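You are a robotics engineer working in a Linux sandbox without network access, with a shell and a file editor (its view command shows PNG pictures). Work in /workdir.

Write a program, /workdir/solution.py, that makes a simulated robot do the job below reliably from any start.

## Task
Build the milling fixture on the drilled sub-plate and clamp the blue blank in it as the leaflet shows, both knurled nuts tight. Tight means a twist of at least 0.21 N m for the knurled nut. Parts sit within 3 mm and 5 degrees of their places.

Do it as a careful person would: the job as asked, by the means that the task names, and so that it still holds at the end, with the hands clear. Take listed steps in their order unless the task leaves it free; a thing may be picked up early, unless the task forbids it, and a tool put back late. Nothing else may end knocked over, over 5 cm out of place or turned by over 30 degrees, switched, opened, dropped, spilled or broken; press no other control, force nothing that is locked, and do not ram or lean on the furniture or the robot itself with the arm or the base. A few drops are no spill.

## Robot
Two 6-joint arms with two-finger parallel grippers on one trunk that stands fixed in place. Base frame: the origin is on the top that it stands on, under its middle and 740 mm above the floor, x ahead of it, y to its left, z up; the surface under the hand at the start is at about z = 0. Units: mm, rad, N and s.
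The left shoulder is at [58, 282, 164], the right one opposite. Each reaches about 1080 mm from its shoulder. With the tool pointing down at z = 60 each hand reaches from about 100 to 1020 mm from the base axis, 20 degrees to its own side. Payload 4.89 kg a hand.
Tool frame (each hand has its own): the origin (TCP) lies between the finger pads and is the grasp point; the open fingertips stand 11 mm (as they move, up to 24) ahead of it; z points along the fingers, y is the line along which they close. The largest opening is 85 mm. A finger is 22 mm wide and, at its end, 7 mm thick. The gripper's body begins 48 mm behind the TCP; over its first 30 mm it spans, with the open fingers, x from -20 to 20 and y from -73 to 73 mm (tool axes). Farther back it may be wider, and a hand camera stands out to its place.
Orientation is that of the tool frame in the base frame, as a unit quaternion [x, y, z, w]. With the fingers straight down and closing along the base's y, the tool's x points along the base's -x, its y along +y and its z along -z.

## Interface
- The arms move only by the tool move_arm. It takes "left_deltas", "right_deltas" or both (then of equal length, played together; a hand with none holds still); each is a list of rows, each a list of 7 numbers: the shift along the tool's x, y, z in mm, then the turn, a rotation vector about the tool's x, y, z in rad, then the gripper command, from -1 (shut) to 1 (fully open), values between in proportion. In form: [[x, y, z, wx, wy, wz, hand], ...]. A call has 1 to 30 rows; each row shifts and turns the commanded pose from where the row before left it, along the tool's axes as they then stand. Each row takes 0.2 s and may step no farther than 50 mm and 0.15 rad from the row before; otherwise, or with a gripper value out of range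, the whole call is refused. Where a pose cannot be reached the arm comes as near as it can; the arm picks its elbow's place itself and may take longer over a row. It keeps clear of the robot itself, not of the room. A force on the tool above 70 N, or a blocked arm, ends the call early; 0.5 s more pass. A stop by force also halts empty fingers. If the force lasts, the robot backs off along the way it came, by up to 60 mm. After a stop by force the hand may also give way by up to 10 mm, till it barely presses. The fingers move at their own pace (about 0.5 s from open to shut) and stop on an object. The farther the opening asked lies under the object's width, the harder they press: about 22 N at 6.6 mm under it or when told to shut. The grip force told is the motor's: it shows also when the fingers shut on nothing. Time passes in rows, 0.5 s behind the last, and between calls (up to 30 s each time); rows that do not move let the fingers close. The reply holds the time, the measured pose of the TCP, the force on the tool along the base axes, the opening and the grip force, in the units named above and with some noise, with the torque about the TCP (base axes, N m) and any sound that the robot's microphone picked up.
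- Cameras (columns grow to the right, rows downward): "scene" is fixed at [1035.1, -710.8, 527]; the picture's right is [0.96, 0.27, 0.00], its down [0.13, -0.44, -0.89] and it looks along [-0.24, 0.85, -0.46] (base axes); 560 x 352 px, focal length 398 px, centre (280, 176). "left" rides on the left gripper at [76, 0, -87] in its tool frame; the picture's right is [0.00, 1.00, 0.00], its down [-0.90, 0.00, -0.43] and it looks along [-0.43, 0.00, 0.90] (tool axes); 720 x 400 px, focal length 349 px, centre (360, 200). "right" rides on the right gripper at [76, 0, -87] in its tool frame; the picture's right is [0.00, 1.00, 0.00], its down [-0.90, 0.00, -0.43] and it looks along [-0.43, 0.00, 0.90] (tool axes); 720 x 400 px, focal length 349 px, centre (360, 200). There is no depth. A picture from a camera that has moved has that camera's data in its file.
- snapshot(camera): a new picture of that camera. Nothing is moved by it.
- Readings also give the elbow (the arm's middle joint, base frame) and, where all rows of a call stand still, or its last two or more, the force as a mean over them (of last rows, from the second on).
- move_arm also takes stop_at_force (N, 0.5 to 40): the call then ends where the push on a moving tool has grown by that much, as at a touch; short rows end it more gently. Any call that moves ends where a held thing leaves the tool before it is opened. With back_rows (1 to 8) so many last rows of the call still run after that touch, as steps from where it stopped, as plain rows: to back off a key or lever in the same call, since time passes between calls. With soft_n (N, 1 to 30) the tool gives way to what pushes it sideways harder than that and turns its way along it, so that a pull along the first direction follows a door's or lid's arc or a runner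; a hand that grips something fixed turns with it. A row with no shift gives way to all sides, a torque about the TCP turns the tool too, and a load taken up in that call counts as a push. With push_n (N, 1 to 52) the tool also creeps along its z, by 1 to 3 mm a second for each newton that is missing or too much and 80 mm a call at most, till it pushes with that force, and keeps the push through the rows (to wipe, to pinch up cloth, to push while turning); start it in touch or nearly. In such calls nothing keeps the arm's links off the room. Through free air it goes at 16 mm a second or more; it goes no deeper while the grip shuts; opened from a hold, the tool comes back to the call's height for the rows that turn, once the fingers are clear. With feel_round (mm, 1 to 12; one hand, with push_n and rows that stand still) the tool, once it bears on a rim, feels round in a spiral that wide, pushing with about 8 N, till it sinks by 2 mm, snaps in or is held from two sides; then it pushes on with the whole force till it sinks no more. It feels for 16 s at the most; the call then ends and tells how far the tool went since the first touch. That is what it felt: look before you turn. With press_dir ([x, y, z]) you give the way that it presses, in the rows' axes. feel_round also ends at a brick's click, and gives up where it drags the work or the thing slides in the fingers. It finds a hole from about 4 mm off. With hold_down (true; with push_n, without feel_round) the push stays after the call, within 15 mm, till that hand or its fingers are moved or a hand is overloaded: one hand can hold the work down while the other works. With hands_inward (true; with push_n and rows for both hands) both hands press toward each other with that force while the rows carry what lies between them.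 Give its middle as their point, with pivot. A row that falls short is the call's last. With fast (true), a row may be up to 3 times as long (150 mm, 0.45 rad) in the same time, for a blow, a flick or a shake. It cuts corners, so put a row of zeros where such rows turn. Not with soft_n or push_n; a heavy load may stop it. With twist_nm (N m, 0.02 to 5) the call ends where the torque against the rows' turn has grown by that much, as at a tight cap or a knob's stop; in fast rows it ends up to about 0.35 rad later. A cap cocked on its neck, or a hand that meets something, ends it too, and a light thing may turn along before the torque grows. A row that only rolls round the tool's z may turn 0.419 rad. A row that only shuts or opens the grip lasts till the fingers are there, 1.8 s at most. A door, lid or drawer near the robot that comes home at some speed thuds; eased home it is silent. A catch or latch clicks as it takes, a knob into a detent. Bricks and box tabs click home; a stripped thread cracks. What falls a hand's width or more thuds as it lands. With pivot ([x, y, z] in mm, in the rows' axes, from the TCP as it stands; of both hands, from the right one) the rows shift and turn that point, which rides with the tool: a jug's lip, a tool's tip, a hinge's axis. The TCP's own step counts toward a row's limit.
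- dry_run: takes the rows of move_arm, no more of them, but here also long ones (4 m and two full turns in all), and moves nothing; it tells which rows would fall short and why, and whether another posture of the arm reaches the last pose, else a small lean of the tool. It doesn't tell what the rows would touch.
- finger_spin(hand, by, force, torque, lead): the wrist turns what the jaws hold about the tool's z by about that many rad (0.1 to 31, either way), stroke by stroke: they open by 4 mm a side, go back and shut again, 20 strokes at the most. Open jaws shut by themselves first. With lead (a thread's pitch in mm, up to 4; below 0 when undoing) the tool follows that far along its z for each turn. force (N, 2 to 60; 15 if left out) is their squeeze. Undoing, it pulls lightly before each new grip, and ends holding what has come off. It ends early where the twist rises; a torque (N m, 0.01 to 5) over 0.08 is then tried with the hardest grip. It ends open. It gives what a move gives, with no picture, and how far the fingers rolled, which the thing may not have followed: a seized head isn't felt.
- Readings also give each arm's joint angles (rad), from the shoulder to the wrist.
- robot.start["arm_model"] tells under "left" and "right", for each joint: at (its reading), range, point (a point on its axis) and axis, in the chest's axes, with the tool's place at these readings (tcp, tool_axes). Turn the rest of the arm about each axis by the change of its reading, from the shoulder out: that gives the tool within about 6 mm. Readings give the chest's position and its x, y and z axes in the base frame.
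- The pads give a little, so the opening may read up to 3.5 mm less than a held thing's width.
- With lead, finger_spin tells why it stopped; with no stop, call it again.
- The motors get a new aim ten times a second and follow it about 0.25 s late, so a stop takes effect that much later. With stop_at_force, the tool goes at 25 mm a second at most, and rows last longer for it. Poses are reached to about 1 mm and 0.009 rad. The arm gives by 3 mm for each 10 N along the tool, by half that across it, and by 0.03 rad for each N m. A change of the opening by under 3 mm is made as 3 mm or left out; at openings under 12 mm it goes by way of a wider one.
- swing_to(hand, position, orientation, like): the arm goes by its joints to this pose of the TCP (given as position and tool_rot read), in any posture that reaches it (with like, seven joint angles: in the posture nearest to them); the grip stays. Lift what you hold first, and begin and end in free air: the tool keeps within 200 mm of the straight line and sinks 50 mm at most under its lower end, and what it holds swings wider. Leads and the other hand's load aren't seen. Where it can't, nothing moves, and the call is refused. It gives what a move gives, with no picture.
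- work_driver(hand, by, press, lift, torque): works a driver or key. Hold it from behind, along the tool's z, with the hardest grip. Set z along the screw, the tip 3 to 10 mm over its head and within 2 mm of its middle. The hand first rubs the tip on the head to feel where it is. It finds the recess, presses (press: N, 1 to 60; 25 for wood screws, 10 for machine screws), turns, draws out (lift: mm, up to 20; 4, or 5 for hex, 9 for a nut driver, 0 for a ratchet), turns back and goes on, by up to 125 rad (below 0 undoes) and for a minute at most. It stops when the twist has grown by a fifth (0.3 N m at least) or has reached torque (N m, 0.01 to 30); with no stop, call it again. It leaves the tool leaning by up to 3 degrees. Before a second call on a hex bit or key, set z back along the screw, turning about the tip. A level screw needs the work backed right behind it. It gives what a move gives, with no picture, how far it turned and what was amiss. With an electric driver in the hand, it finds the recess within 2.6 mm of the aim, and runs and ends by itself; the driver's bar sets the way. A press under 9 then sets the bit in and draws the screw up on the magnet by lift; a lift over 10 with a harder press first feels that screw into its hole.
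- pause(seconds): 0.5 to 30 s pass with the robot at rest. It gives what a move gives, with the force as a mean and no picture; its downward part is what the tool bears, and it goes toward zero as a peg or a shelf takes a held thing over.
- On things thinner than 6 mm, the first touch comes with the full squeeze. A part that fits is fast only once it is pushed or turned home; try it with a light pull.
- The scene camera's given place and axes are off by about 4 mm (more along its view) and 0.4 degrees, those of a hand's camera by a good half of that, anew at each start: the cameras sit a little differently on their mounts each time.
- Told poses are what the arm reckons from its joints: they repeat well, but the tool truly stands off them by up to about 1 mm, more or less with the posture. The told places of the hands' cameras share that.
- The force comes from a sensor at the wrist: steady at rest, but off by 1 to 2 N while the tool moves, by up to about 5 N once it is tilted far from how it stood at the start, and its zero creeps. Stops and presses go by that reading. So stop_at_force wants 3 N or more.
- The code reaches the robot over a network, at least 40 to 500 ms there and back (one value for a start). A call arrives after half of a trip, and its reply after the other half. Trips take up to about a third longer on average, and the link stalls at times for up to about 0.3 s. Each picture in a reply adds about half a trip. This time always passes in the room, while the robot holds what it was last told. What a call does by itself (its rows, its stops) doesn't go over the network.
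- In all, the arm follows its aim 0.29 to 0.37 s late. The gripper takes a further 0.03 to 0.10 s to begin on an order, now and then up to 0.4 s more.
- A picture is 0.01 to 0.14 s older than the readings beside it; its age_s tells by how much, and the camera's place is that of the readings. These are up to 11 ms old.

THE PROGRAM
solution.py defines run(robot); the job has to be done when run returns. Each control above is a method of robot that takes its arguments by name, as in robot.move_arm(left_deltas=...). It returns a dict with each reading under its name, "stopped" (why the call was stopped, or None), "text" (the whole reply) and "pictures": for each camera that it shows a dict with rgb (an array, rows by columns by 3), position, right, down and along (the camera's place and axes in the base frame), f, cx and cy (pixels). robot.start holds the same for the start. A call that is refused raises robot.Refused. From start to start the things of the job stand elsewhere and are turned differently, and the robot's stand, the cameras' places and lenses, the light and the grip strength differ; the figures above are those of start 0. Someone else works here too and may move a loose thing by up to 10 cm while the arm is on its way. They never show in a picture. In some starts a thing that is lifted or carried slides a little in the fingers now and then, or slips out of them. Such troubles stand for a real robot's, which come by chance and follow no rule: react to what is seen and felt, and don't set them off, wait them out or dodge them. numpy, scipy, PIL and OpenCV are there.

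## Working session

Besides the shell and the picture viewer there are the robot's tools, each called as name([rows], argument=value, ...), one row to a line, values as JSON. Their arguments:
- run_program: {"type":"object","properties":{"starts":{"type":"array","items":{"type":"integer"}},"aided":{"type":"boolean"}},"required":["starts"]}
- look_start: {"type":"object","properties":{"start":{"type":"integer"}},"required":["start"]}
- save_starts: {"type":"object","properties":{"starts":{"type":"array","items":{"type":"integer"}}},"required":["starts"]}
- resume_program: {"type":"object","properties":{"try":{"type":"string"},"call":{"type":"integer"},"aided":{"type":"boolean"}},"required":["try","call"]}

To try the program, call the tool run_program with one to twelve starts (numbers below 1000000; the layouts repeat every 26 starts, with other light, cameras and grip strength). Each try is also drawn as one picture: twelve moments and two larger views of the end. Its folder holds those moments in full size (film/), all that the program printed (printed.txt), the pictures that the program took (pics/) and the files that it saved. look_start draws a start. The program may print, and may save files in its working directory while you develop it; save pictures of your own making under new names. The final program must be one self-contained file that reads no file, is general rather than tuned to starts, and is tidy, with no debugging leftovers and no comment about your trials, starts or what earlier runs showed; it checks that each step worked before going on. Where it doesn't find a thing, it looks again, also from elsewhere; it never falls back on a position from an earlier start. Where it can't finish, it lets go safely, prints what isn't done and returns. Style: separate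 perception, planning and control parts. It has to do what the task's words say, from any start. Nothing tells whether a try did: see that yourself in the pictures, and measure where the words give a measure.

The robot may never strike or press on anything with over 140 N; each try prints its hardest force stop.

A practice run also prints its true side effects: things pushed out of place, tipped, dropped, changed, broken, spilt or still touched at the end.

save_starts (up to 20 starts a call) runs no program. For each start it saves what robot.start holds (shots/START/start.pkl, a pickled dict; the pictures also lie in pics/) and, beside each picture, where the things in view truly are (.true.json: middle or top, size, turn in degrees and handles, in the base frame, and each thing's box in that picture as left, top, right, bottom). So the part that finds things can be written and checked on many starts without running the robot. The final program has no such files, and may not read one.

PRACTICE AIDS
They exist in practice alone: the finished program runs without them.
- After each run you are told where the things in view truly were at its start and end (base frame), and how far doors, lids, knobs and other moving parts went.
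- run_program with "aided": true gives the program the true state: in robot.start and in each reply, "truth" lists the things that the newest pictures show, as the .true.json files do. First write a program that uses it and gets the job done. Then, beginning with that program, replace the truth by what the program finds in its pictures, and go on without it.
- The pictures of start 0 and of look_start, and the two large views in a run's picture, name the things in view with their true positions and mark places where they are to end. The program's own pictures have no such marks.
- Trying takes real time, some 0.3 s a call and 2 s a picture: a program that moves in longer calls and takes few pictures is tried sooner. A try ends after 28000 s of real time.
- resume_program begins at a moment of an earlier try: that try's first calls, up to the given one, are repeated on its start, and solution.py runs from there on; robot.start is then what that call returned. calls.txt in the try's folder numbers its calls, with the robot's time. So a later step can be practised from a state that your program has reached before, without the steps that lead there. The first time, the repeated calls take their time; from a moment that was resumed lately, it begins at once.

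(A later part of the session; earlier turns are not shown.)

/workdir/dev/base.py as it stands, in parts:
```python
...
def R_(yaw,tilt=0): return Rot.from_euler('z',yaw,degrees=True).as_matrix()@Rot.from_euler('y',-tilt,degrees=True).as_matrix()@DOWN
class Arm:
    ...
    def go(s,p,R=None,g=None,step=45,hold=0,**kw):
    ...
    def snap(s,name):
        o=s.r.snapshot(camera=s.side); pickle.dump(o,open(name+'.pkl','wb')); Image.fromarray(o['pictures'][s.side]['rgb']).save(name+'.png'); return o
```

run_program(starts=[0], aided=true)

```text
start 0: the program ran to its end; ended at 41 s after 32 calls; force stops 0; side effects: none; picture: runs/003_start0/film.png
truly, at the start (base frame, mm): heel post middle [815.0, -256.0, 34.0], turned -180.0 degrees; heel post middle [815.0, -212.0, 34.0], turned -180.0 degrees; locating pin middle [815.0, -168.0, 26.0], turned -180.0 degrees; locating pin middle [815.0, -124.0, 26.0], turned -180.0 degrees; rest button middle [865.0, -256.0, 18.0], turned -180.0 degrees; rest button middle [865.0, -212.0, 18.0], turned -180.0 degrees; rest button middle [865.0, -168.0, 18.0], turned -180.0 degrees; milling blank middle [993.0, 107.0, 12.0], turned 75.0 degrees; strap clamp middle [723.0, 313.0, 6.0], turned 121.0 degrees; thick washer middle [933.0, 344.0, 4.0], turned 153.0 degrees; strap clamp middle [828.0, 408.0, 6.0], turned 97.0 degrees; thick washer middle [930.0, 389.0, 4.0], turned 177.0 degrees; knurled nut middle [1000.0, 360.0, 9.0], turned -153.0 degrees; knurled nut middle [953.0, 289.0, 9.0], turned 158.0 degrees; leaflet middle [547.0, 125.0, 133.0], turned 83.0 degrees
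truly, at the end (base frame, mm): heel post middle [815.0, -256.0, 34.0], turned -180.0 degrees; heel post middle [815.0, -212.0, 34.0], turned -180.0 degrees; locating pin middle [815.0, -168.0, 26.0], turned -180.0 degrees; locating pin middle [815.0, -124.0, 26.0], turned -180.0 degrees; rest button middle [865.0, -256.0, 18.0], turned -180.0 degrees; rest button middle [865.0, -212.0, 18.0], turned -180.0 degrees; rest button middle [865.0, -168.0, 18.0], turned -180.0 degrees; milling blank middle [993.0, 107.0, 12.0], turned 75.0 degrees; strap clamp middle [723.0, 313.0, 6.0], turned 121.0 degrees; thick washer middle [933.0, 344.0, 4.0], turned 153.0 degrees; strap clamp middle [828.0, 408.0, 6.0], turned 97.0 degrees; thick washer middle [930.0, 389.0, 4.0], turned 177.0 degrees; knurled nut middle [1000.0, 360.0, 9.0], turned -153.0 degrees; knurled nut middle [953.0, 289.0, 9.0], turned 158.0 degrees; leaflet middle [547.0, 125.0, 133.0], turned 83.0 degrees
0.0, 1.0, 0.0, 0.0]
right_force: [0.0, 0.1, 0.1]
right_wrist_torque: [-0.02, 0.0, -0.01]
right_finger_gap: 85.2
right_finger_force: 0.1
right_joint angles: [0.007, 0.255, 0.0, 1.475, 1.728, 1.571, 0.007]
right_elbow: [167.0, -411.8, 575.1]
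left joints allow a turn about the tool's z of: [2.967, -2.967]
chest position: [-0.1, 0.1, 164.1]
chest axes: [[1.0, -0.0001, 0.0], [0.0001, 1.0, 0.0], [0.0, 0.0, 1.0]]
left go [700 250 330] -> [700.5 249.8 329.3] err [ 0.0042  0.0016 -0.001 ] f [-0.2  0.1  0.2] gap 85.2 None t 4.4 []
left go [680 250 330] -> [680.  249.7 329.9] err [ 0.0003 -0.004  -0.0043] f [ 0.2 -0.1  0. ] gap 85.2 None t 7.4 []
left go [600 260 290] -> [599.7 259.8 290.9] err [-0.0002 -0.0022 -0.001 ] f [ 1.  -0.3 -1.3] gap 85.2 None t 9.1 []
left go [600 130 290] -> [599.6 129.8 289.5] err [ 0.0015  0.0004 -0.0015] f [ 0.6  0.  -1.2] gap 85.2 None t 10.9 []
left go [600   0 290] -> [599.5  -0.6 289.2] err [ 0.0036 -0.002  -0.0022] f [ 0.5  0.  -2.1] gap 85.2 None t 12.6 []
left go [650 260 190] -> [649.5 260.7 189.4] err [-0.0024  0.002  -0.0004] f [ 0.3 -0.2 -1.2] gap 85.2 None t 15.1 []
left go [650 130 190] -> [650.1 131.3 190.3] err [0.0002 0.0003 0.001 ] f [ 0.5 -0.1 -1.6] gap 85.2 None t 17.6 []
left go [650   0 190] -> [6.496e+02 4.000e-01 1.892e+02] err [0.0002 0.0003 0.001 ] f [ 0.8  0.3 -1.7] gap 85.2 None t 20.2 []
left go [700 130 300] -> [699.5 130.6 299.3] err [-0.0003  0.004   0.0004] f [-0.1  0.2 -0.5] gap 85.2 None t 22.3 []
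left go [720 130 300] -> [720.1 130.  299.3] err [-0.0001  0.0028 -0.001 ] f [0.  0.  0.3] gap 85.2 None t 25.2 []
left go [760 130 300] -> [759.3 130.6 299.4] err [0.002 0.002 0.002] f [-0.5 -0.4 -0.1] gap 85.2 None t 28.1 []
left go [800  80 200] -> [799.1  79.9 199.8] err [0.004 0.004 0.   ] f [-0.5  0.1  0.1] gap 85.2 None t 29.4 []
left go [830 140 130] -> [829.7 140.  129.3] err [ 0.     0.004 -0.002] f [-0.3 -0.2  0.2] gap 85.2 None t 31.1 []
left go [820  30 130] -> [819.1  29.9 129.9] err [0.006 0.004 0.   ] f [-0.2  0.3  0.2] gap 85.2 None t 32.8 []
left go [830 330 150] -> [829.3 330.3 150.4] err [0.    0.002 0.   ] f [-0.1 -0.1  0.2] gap 85.2 None t 35.3 []
left go [760 330 150] -> [759.7 330.3 150.3] err [0.002 0.    0.   ] f [-0.3  0.1  0.5] gap 85.2 None t 36.8 []
right go [ 800 -190  150] -> [ 799.6 -189.5  150.3] err [-0.002  0.004  0.   ] f [0.6 0.  0.3] gap 85.2 None t 38.9 []
right go [ 820 -190  100] -> [ 820.1 -190.1  100.1] err [0.    0.002 0.   ] f [0.5 0.2 0.7] gap 85.2 None t 40.5 []
```

```bash
cd /workdir/runs/003_start0; ls . film pics; head -40 printed.txt; head -20 calls.txt
```

```text
.:
calls.txt
film
film.png
leaf0.pkl
leaf0.png
leaf1.pkl
leaf1.png
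leaf2.pkl
leaf2.png
leaf3.pkl
leaf3.png
leaf4.pkl
leaf4.png
leaf5.pkl
leaf5.png
pics
printed.txt
solution.py
top10.pkl
top10.png
top11.pkl
top11.png
top12.pkl
top12.png
top6.pkl
top6.png
top7.pkl
top7.png
top8.pkl
top8.png
top9.pkl
top9.png

film:
00_0s.png
01_7s.png
02_7s.png
03_13s.png
04_18s.png
05_18s.png
06_25s.png
07_25s.png
08_31s.png
09_37s.png
10_37s.png
11_41s.png

pics:
000_left.json
000_left.png
000_right.json
000_right.png
000_scene.json
000_scene.png
006_left.json
006_left.png
008_left.json
008_left.png
011_left.json
011_left.png
013_left.json
013_left.png
016_left.json
016_left.png
018_left.json
018_left.png
024_left.json
024_left.png
027_left.json
027_left.png
029_left.json
029_left.png
031_left.json
031_left.png
034_left.json
034_left.png
036_right.json
036_right.png
038_right.json
038_right.png
['Refused', 'start']
left go [700 280 330] -> [699.8 279.9 329.6] err [0.    0.004 0.   ] f [-0.1  0.4  0.1] gap 85.2 None t 1.5 []
t: 1.5
left_position: [699.8, 279.9, 329.6]
left_tool_rot: [0.0, 1.0, 0.0, -0.002]
left_force: [-0.1, 0.4, 0.1]
left_wrist_torque: [-0.06, -0.02, 0.02]
left_finger_gap: 85.2
left_finger_force: 0.1
left_joint angles: [0.01, 0.361, 0.0, 1.183, 1.541, 1.571, 0.01]
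left_elbow: [210.0, 411.0, 562.1]
right_position: [653.2, -282.2, 271.4]
right_tool_rot: [0.0, 1.0, 0.0, 0.0]
right_force: [0.0, 0.1, 0.1]
right_wrist_torque: [-0.02, 0.0, -0.01]
right_finger_gap: 85.2
right_finger_force: 0.1
right_joint angles: [0.007, 0.255, 0.0, 1.475, 1.728, 1.571, 0.007]
right_elbow: [167.0, -411.8, 575.1]
left joints allow a turn about the tool's z of: [2.967, -2.967]
chest position: [-0.1, 0.1, 164.1]
chest axes: [[1.0, -0.0001, 0.0], [0.0001, 1.0, 0.0], [0.0, 0.0, 1.0]]
left go [700 250 330] -> [700.5 249.8 329.3] err [ 0.0042  0.0016 -0.001 ] f [-0.2  0.1  0.2] gap 85.2 None t 4.4 []
left go [680 250 330] -> [680.  249.7 329.9] err [ 0.0003 -0.004  -0.0043] f [ 0.2 -0.1  0. ] gap 85.2 None t 7.4 []
left go [600 260 290] -> [599.7 259.8 290.9] err [-0.0002 -0.0022 -0.001 ] f [ 1.  -0.3 -1.3] gap 85.2 None t 9.1 []
left go [600 130 290] -> [599.6 129.8 289.5] err [ 0.0015  0.0004 -0.0015] f [ 0.6  0.  -1.2] gap 85.2 None t 10.9 []
left go [600   0 290] -> [599.5  -0.6 289.2] err [ 0.0036 -0.002  -0.0022] f [ 0.5  0.  -2.1] gap 85.2 None t 12.6 []
left go [650 260 190] -> [649.5 260.7 189.4] err [-0.0024  0.002  -0.0004] f [ 0.3 -0.2 -1.2] gap 85.2 None t 15.1 []
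left go [650 130 190] -> [650.1 131.3 190.3] err [0.0002 0.0003 0.001 ] f [ 0.5 -0.1 -1.6] gap 85.2 None t 17.6 []
left go [650   0 190] -> [6.496e+02 4.000e-01 1.892e+02] err [0.0002 0.0003 0.001 ] f [ 0.8  0.3 -1.7] gap 85.2 None t 20.2 []
left go [700 130 300] -> [699.5 130.6 299.3] err [-0.0003  0.004   0.0004] f [-0.1  0.2 -0.5] gap 85.2 None t 22.3 []
left go [720 130 300] -> [720.1 130.  299.3] err [-0.0001  0.0028 -0.001 ] f [0.  0.  0.3] gap 85.2 None t 25.2 []
left go [760 130 300] -> [759.3 130.6 299.4] err [0.002 0.002 0.002] f [-0.5 -0.4 -0.1] gap 85.2 None t 28.1 []
left go [800  80 200] -> [799.1  79.9 199.8] err [0.004 0.004 0.   ] f [-0.5  0.1  0.1] gap 85.2 None t 29.4 []
left go [830 140 130] -> [829.7 140.  129.3] err [ 0.     0.004 -0.002] f [-0.3 -0.2  0.2] gap 85.2 None t 31.1 []
left go [820  30 130] -> [819.1  29.9 129.9] err [0.006 0.004 0.   ] f [-0.2  0.3  0.2] gap 85.2 None t 32.8 []
left go [830 330 150] -> [829.3 330.3 150.4] err [0.    0.002 0.   ] f [-0.1 -0.1  0.2] gap 85.2 None t 35.3 []
left go [760 330 150] -> [759.7 330.3 150.3] err [0.002 0.    0.   ] f [-0.3  0.1  0.5] gap 85.2 None t 36.8 []
right go [ 800 -190  150] -> [ 799.6 -189.5  150.3] err [-0.002  0.004  0.   ] f [0.6 0.  0.3] gap 85.2 None t 38.9 []
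right go [ 820 -190  100] -> [ 820.1 -190.1  100.1] err [0.    0.002 0.   ] f [0.5 0.2 0.7] gap 85.2 None t 40.5 []
1 1.5 s move_arm
2 4.4 s move_arm
3 7.4 s move_arm
4 9.1 s move_arm
5 9.2 s snapshot
6 10.9 s move_arm
7 11.0 s snapshot
8 12.6 s move_arm
9 12.7 s snapshot
10 15.1 s move_arm
11 15.2 s snapshot
12 17.6 s move_arm
13 17.7 s snapshot
14 20.2 s move_arm
15 20.3 s snapshot
16 22.3 s move_arm
17 25.2 s move_arm
18 28.1 s move_arm
19 29.4 s move_arm
20 29.5 s snapshot
```

```bash
cd /workdir/runs/003_start0; python3 -c "
from PIL import Image
W=Image.new('RGB',(720*3,800))
for i in range(6): W.paste(Image.open(f'leaf{i}.png').rotate(0),((i%3)*720,(i//3)*400))
W.save('/workdir/pics/m.png')
"
```

```text
(no output)
```

View /workdir/pics/m.png

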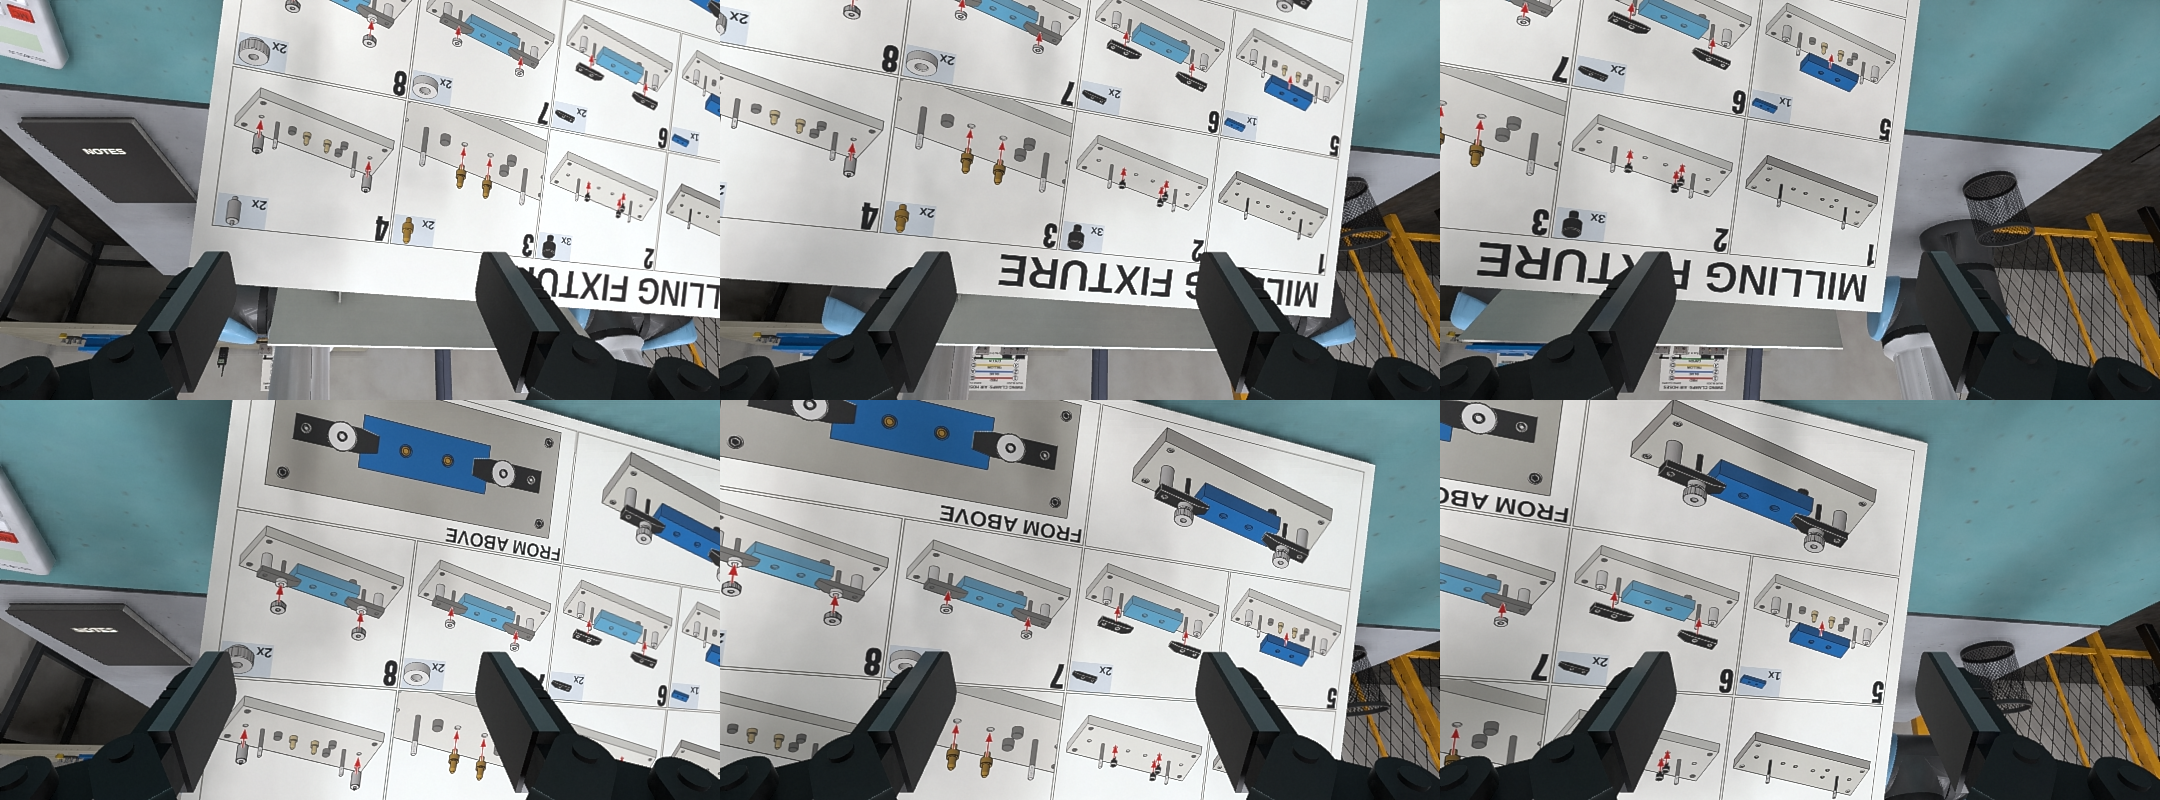

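```bash
cd /workdir/runs/003_start0; python3 -c "
from PIL import Image
W=Image.new('RGB',(1900,1500))
W.paste(Image.open('leaf1.png').rotate(180).crop((60,110,720,400)).resize((1650,725),Image.LANCZOS),(0,0))
W.paste(Image.open('leaf4.png').rotate(180).crop((60,110,720,400)).resize((1650,725),Image.LANCZOS),(0,740))
W.save('/workdir/pics/m.png')
W=Image.new('RGB',(1440,1600))
for i in range(7): W.paste(Image.open(f'top{i+6}.png'),((i%2)*720,(i//2)*400))
W.save('/workdir/pics/m2.png')
"
```

```text
(no output)
```

View /workdir/pics/m.png

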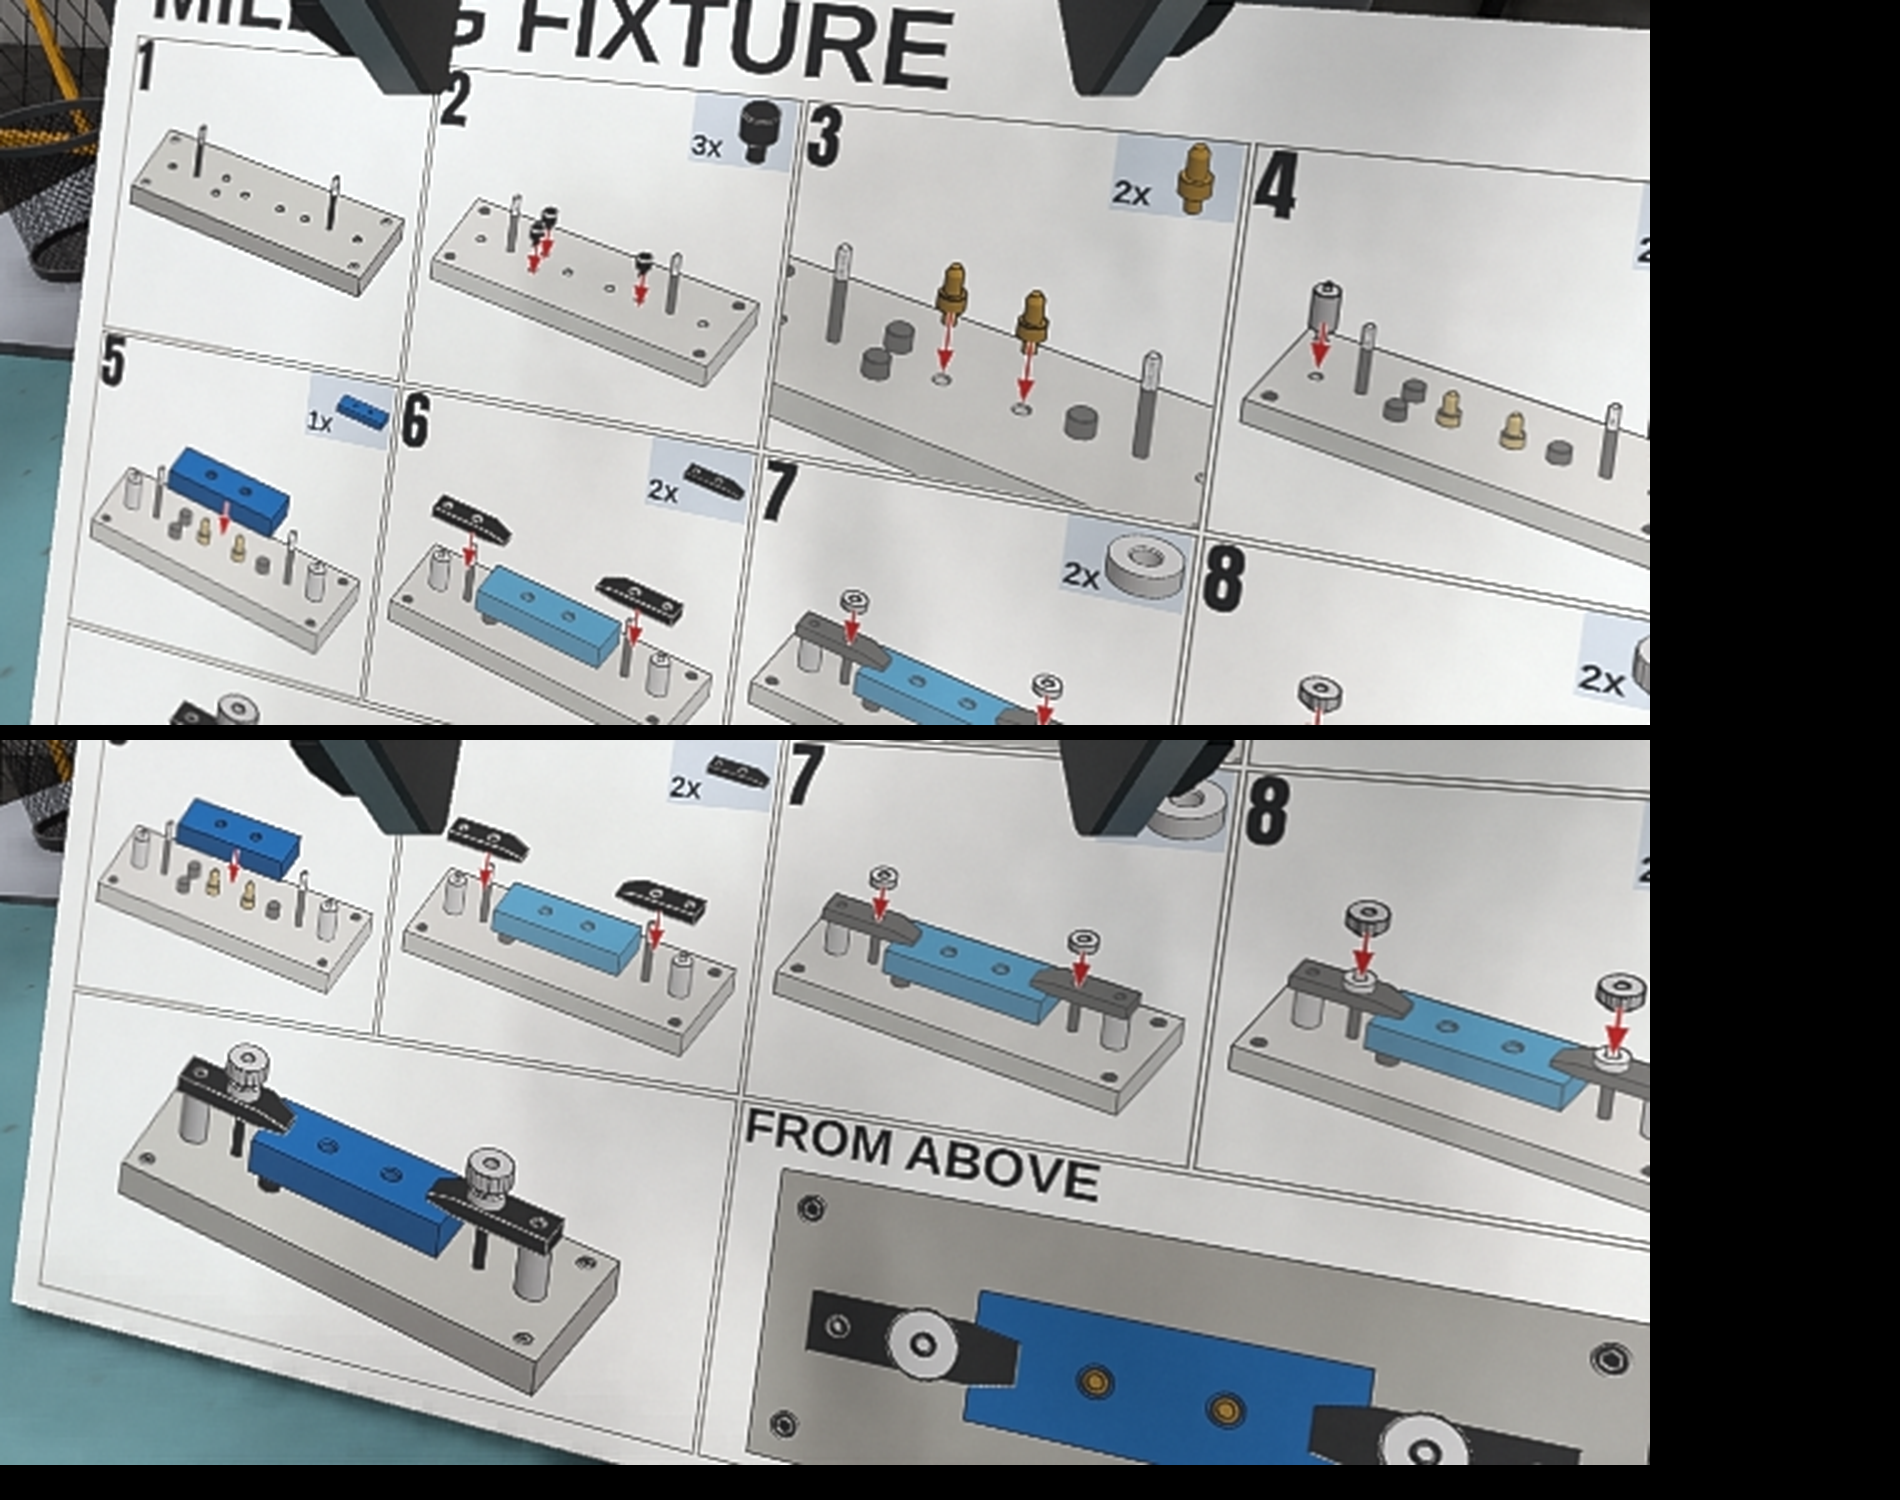

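View /workdir/pics/m2.png

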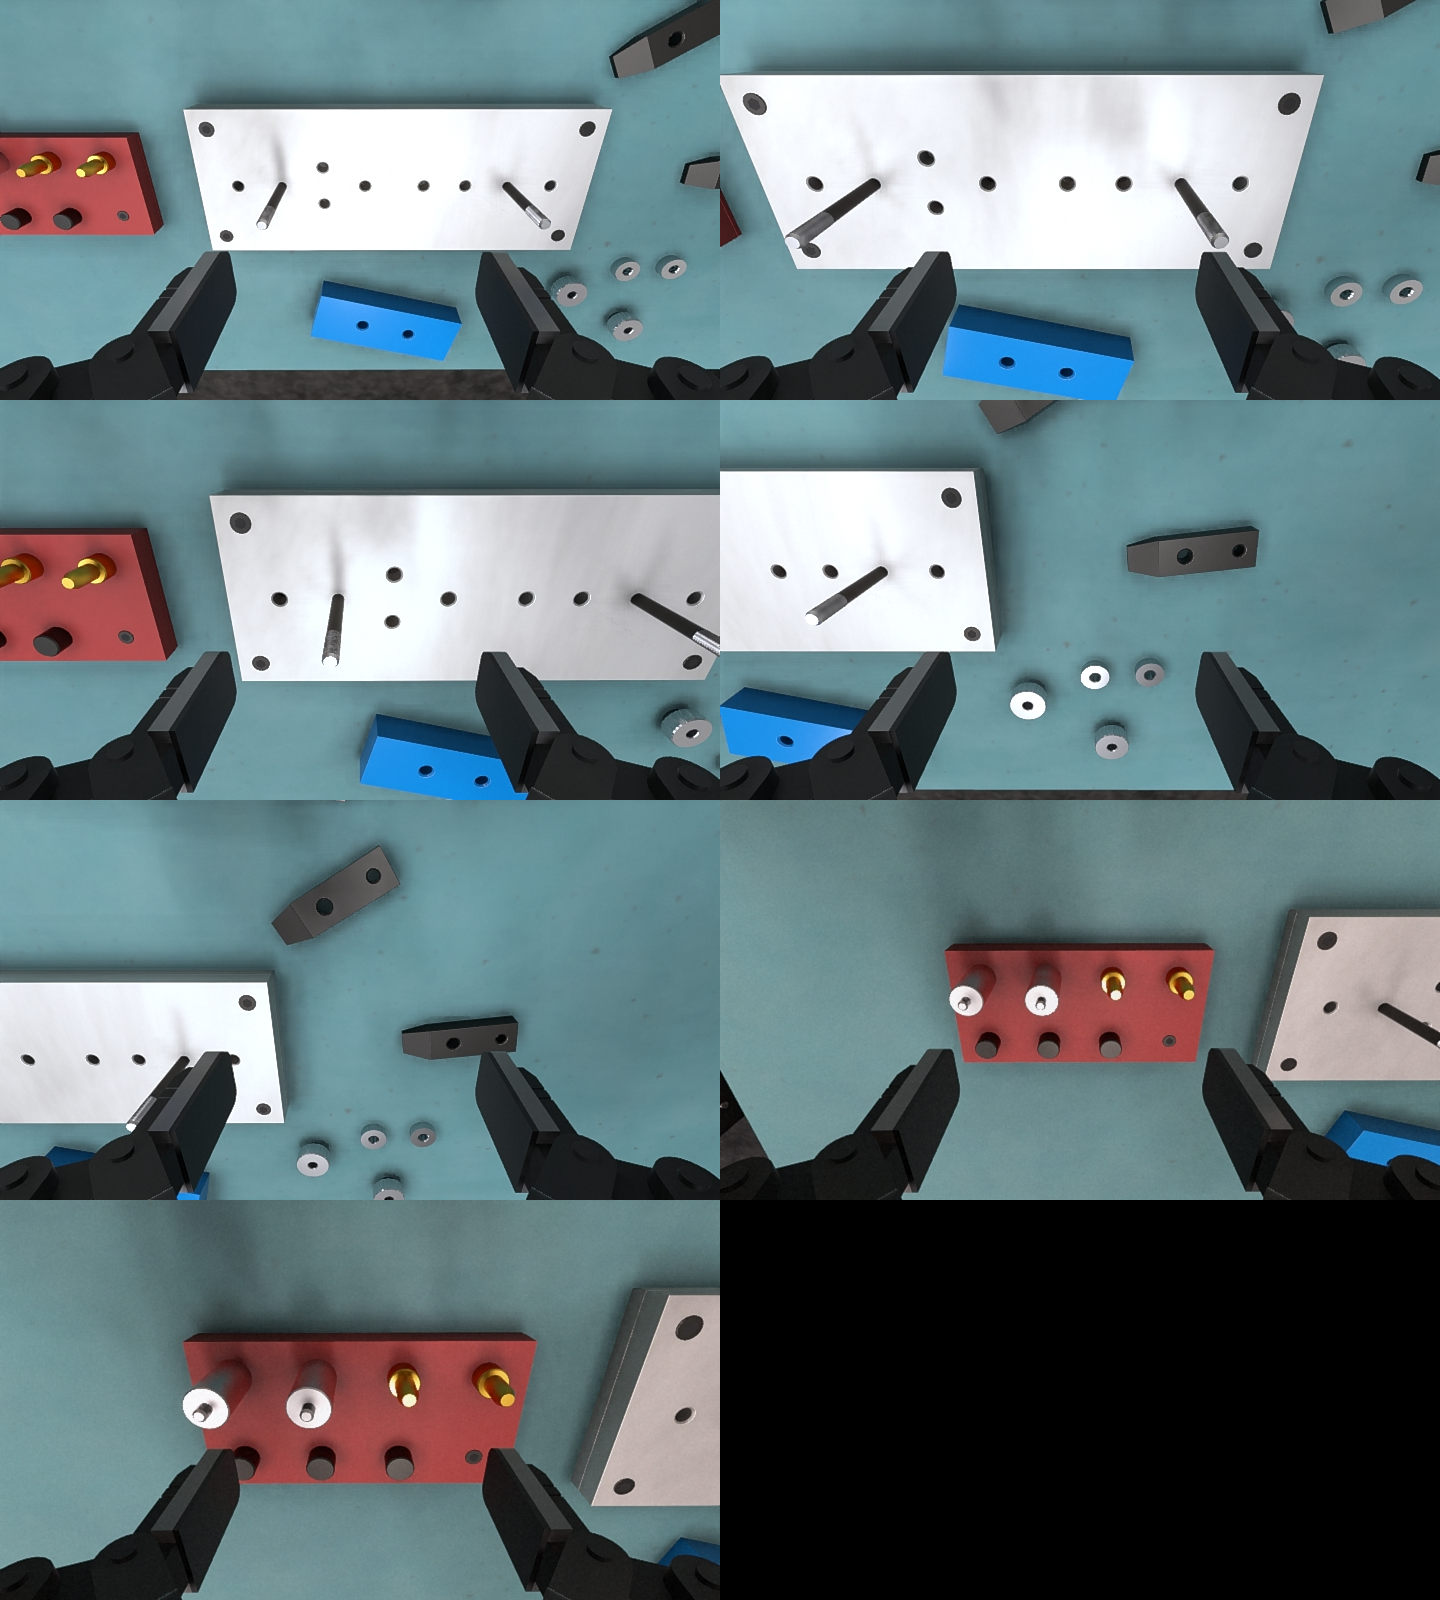

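```bash
cd /workdir && cat > dev/geo.py <<'E'
import numpy as np, pickle, cv2
def load(p,side=None):
    o=pickle.load(open(p,'rb')); 
    pic=list(o['pictures'].values())[0] if side is None else o['pictures'][side]
    return pic
def ray(c,u,v): 
    return c['along']+c['right']*(u-c['cx'])/c['f']+c['down']*(v-c['cy'])/c['f']
def onz(c,u,v,z):
    d=ray(c,u,v); return c['position']+d*(z-c['position'][2])/d[2]
def proj(c,P):
    d=np.asarray(P,float)-c['position']; w=d@c['along']
    return np.stack([c['cx']+c['f']*(d@c['right'])/w,c['cy']+c['f']*(d@c['down'])/w],-1)
def tri(obs):
    A=np.zeros((3,3));b=np.zeros(3)
    for c,(u,v) in obs:
        d=ray(c,u,v);d/=np.linalg.norm(d);M=np.eye(3)-np.outer(d,d);A+=M;b+=M@c['position']
    return np.linalg.solve(A,b)
def ortho(c,x0,x1,y0,y1,z,s=4):
    X,Y=np.meshgrid(np.arange(x0,x1,1/s),np.arange(y0,y1,1/s),indexing='ij')
    uv=proj(c,np.stack([X,Y,np.full_like(X,z)],-1)).astype(np.float32)-0.5
    return cv2.remap(c['rgb'],uv[...,0],uv[...,1],cv2.INTER_CUBIC)
E
cat > dev/t2.py <<'E'
import sys; sys.path.insert(0,'dev')
from geo import *
np.set_printoptions(precision=1,suppress=True)
cs=[load(f'runs/003_start0/top{i}.pkl') for i in range(6,13)]
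def blobs(c):
    g=cv2.cvtColor(c['rgb'],cv2.COLOR_RGB2GRAY)
    n,l,st,ce=cv2.connectedComponentsWithStats((g<130).astype(np.uint8))
    return [(ce[i]+0.5,st[i,4]) for i in range(1,n) if 40<st[i,4]<500]
B=[blobs(c) for c in cs]
for b,a in B[0]:
    P=onz(cs[0],*b,25); obs=[(cs[0],b)]
    for k in range(1,5):
        for b2,a2 in B[k]:
            if np.linalg.norm(onz(cs[k],*b2,25)-P)<6: obs.append((cs[k],b2))
    if len(obs)>1:
        P=tri(obs); print(P,len(obs),[np.round(proj(c,P)-b,1) for c,b in obs],a)
print('stud tops',tri([(cs[0],(261.5,225.5)),(cs[1],(73.5,242.5)),(cs[2],(330,261.5))]),tri([(cs[0],(546,225)),(cs[1],(501.5,242)),(cs[3],(91,220))]))
for p in [(184,109),(612,109),(212,250),(571,250)]: print(onz(cs[0],*p,25))
for c in cs: print(c['position'],c['right']*1000,c['along']*1000)
E
python3 dev/t2.py
```

```text
[787.3 253.6  22.9] 4 [array([ 0. , -0.1]), array([0.1, 0.3]), array([-0.3,  0.2]), array([ 0.2, -0.3])] 188
[787.4 -36.5  22.6] 3 [array([ 0. , -0.3]), array([-0. ,  0.1]), array([-0. ,  0.2])] 180
[818.4  50.3  21.6] 3 [array([-0. , -0.2]), array([0. , 0.1]), array([0. , 0.1])] 85
[834.7 -19.8  21.3] 3 [array([-0.1, -0.1]), array([0.1, 0.2]), array([0.1, 0. ])] 90
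[834.4  84.4  22. ] 4 [array([-0. , -0.1]), array([0.1, 0.2]), array([0. , 0.4]), array([-0.1, -0.3])] 86
[834.5 132.5  21.8] 5 [array([-0. , -0.2]), array([ 0.2, -0.1]), array([-0.1,  0.2]), array([-0.7,  0.3]), array([ 0.4, -0.3])] 86
[834.5 166.4  21.9] 5 [array([-0.1, -0.2]), array([0.3, 0.1]), array([-0.1,  0.2]), array([-0.5,  0.2]), array([ 0.3, -0.2])] 85
[834.5 236.7  21.8] 4 [array([ 0. , -0.2]), array([0.2, 0. ]), array([-0.2, -0.1]), array([-0.1,  0.3])] 86
[850.4  50.5  21.8] 3 [array([-0.1, -0.4]), array([0.1, 0.1]), array([0.1, 0.4])] 74
[881.8 -36.7  22.4] 2 [array([ 0.1, -0.1]), array([-0.1,  0.2])] 119
[881.3 253.7  23.3] 5 [array([-0. , -0.2]), array([0.1, 0.1]), array([0.1, 0.2]), array([-0.2,  0.4]), array([ 0.1, -0.4])] 124
[931.2 389.1   5.3] 2 [array([ 0.1, -0. ]), array([-0.1,  0. ])] 59
[935.6 346.6   2.7] 2 [array([ 0.1, -0. ]), array([-0., -0.])] 64
[952.7 287.7  17.2] 2 [array([ 0.1, -0.1]), array([-0.1,  0.2])] 58
stud tops [834.3  16.2  87.7] [833.8 200.6  88.8]
[771.7 -49.2  25. ]
[771.9 266.3  25. ]
[894.7 -50.9  25. ]
[895.4 267.9  25. ]
[722.6  79.4 286.2] [   0.  1000.     3.2] [ 427.     2.9 -904.2]
[753.2 139.7 216.3] [  -0.5 1000.     1.3] [ 427.9    1.4 -903.8]
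[742.7  29.2 216.7] [   0.  1000.     4.1] [ 428.2    3.7 -903.7]
[753.  330.3 237.1] [  -0.4 1000.     0.4] [ 428.2    0.6 -903.6]
[683.1 329.8 237.2] [  -0.6 1000.     1.9] [ 430.7    1.9 -902.5]
[ 724.2 -190.1  237.9] [  -1.7 1000.    -0.7] [ 428.1    0.1 -903.8]
[ 744.6 -190.8  187.6] [  -1.2 1000.     0.4] [ 429.1    0.9 -903.2]
```

```bash
cd /workdir; cat dev/base.py > solution.py; cat >> solution.py <<'E'
def run(robot):
    L=Arm(robot,'left'); Rr=Arm(robot,'right')
    L.go([L.p[0],L.p[1],400]); 
    k=0
    for p,R in (([480,110,480],R_(0)),([560,330,400],R_(0)),([700,330,300],R_(0)),([860,330,300],R_(0)),([810,110,300],R_(0)),([830,110,200],R_(0)),([830,110,200],R_(80)),([830,110,200],R_(-80))):
        L.go(p,R); L.snap(f's{k}'); k+=1
    L.go([800,330,330],R_(0))
    Rr.go([Rr.p[0],Rr.p[1],320])
    for p,R in (([820,-190,300],R_(0)),([830,-190,140],R_(0))):
        Rr.go(p,R); Rr.snap(f's{k}'); k+=1
E
```

```text
(no output)
```

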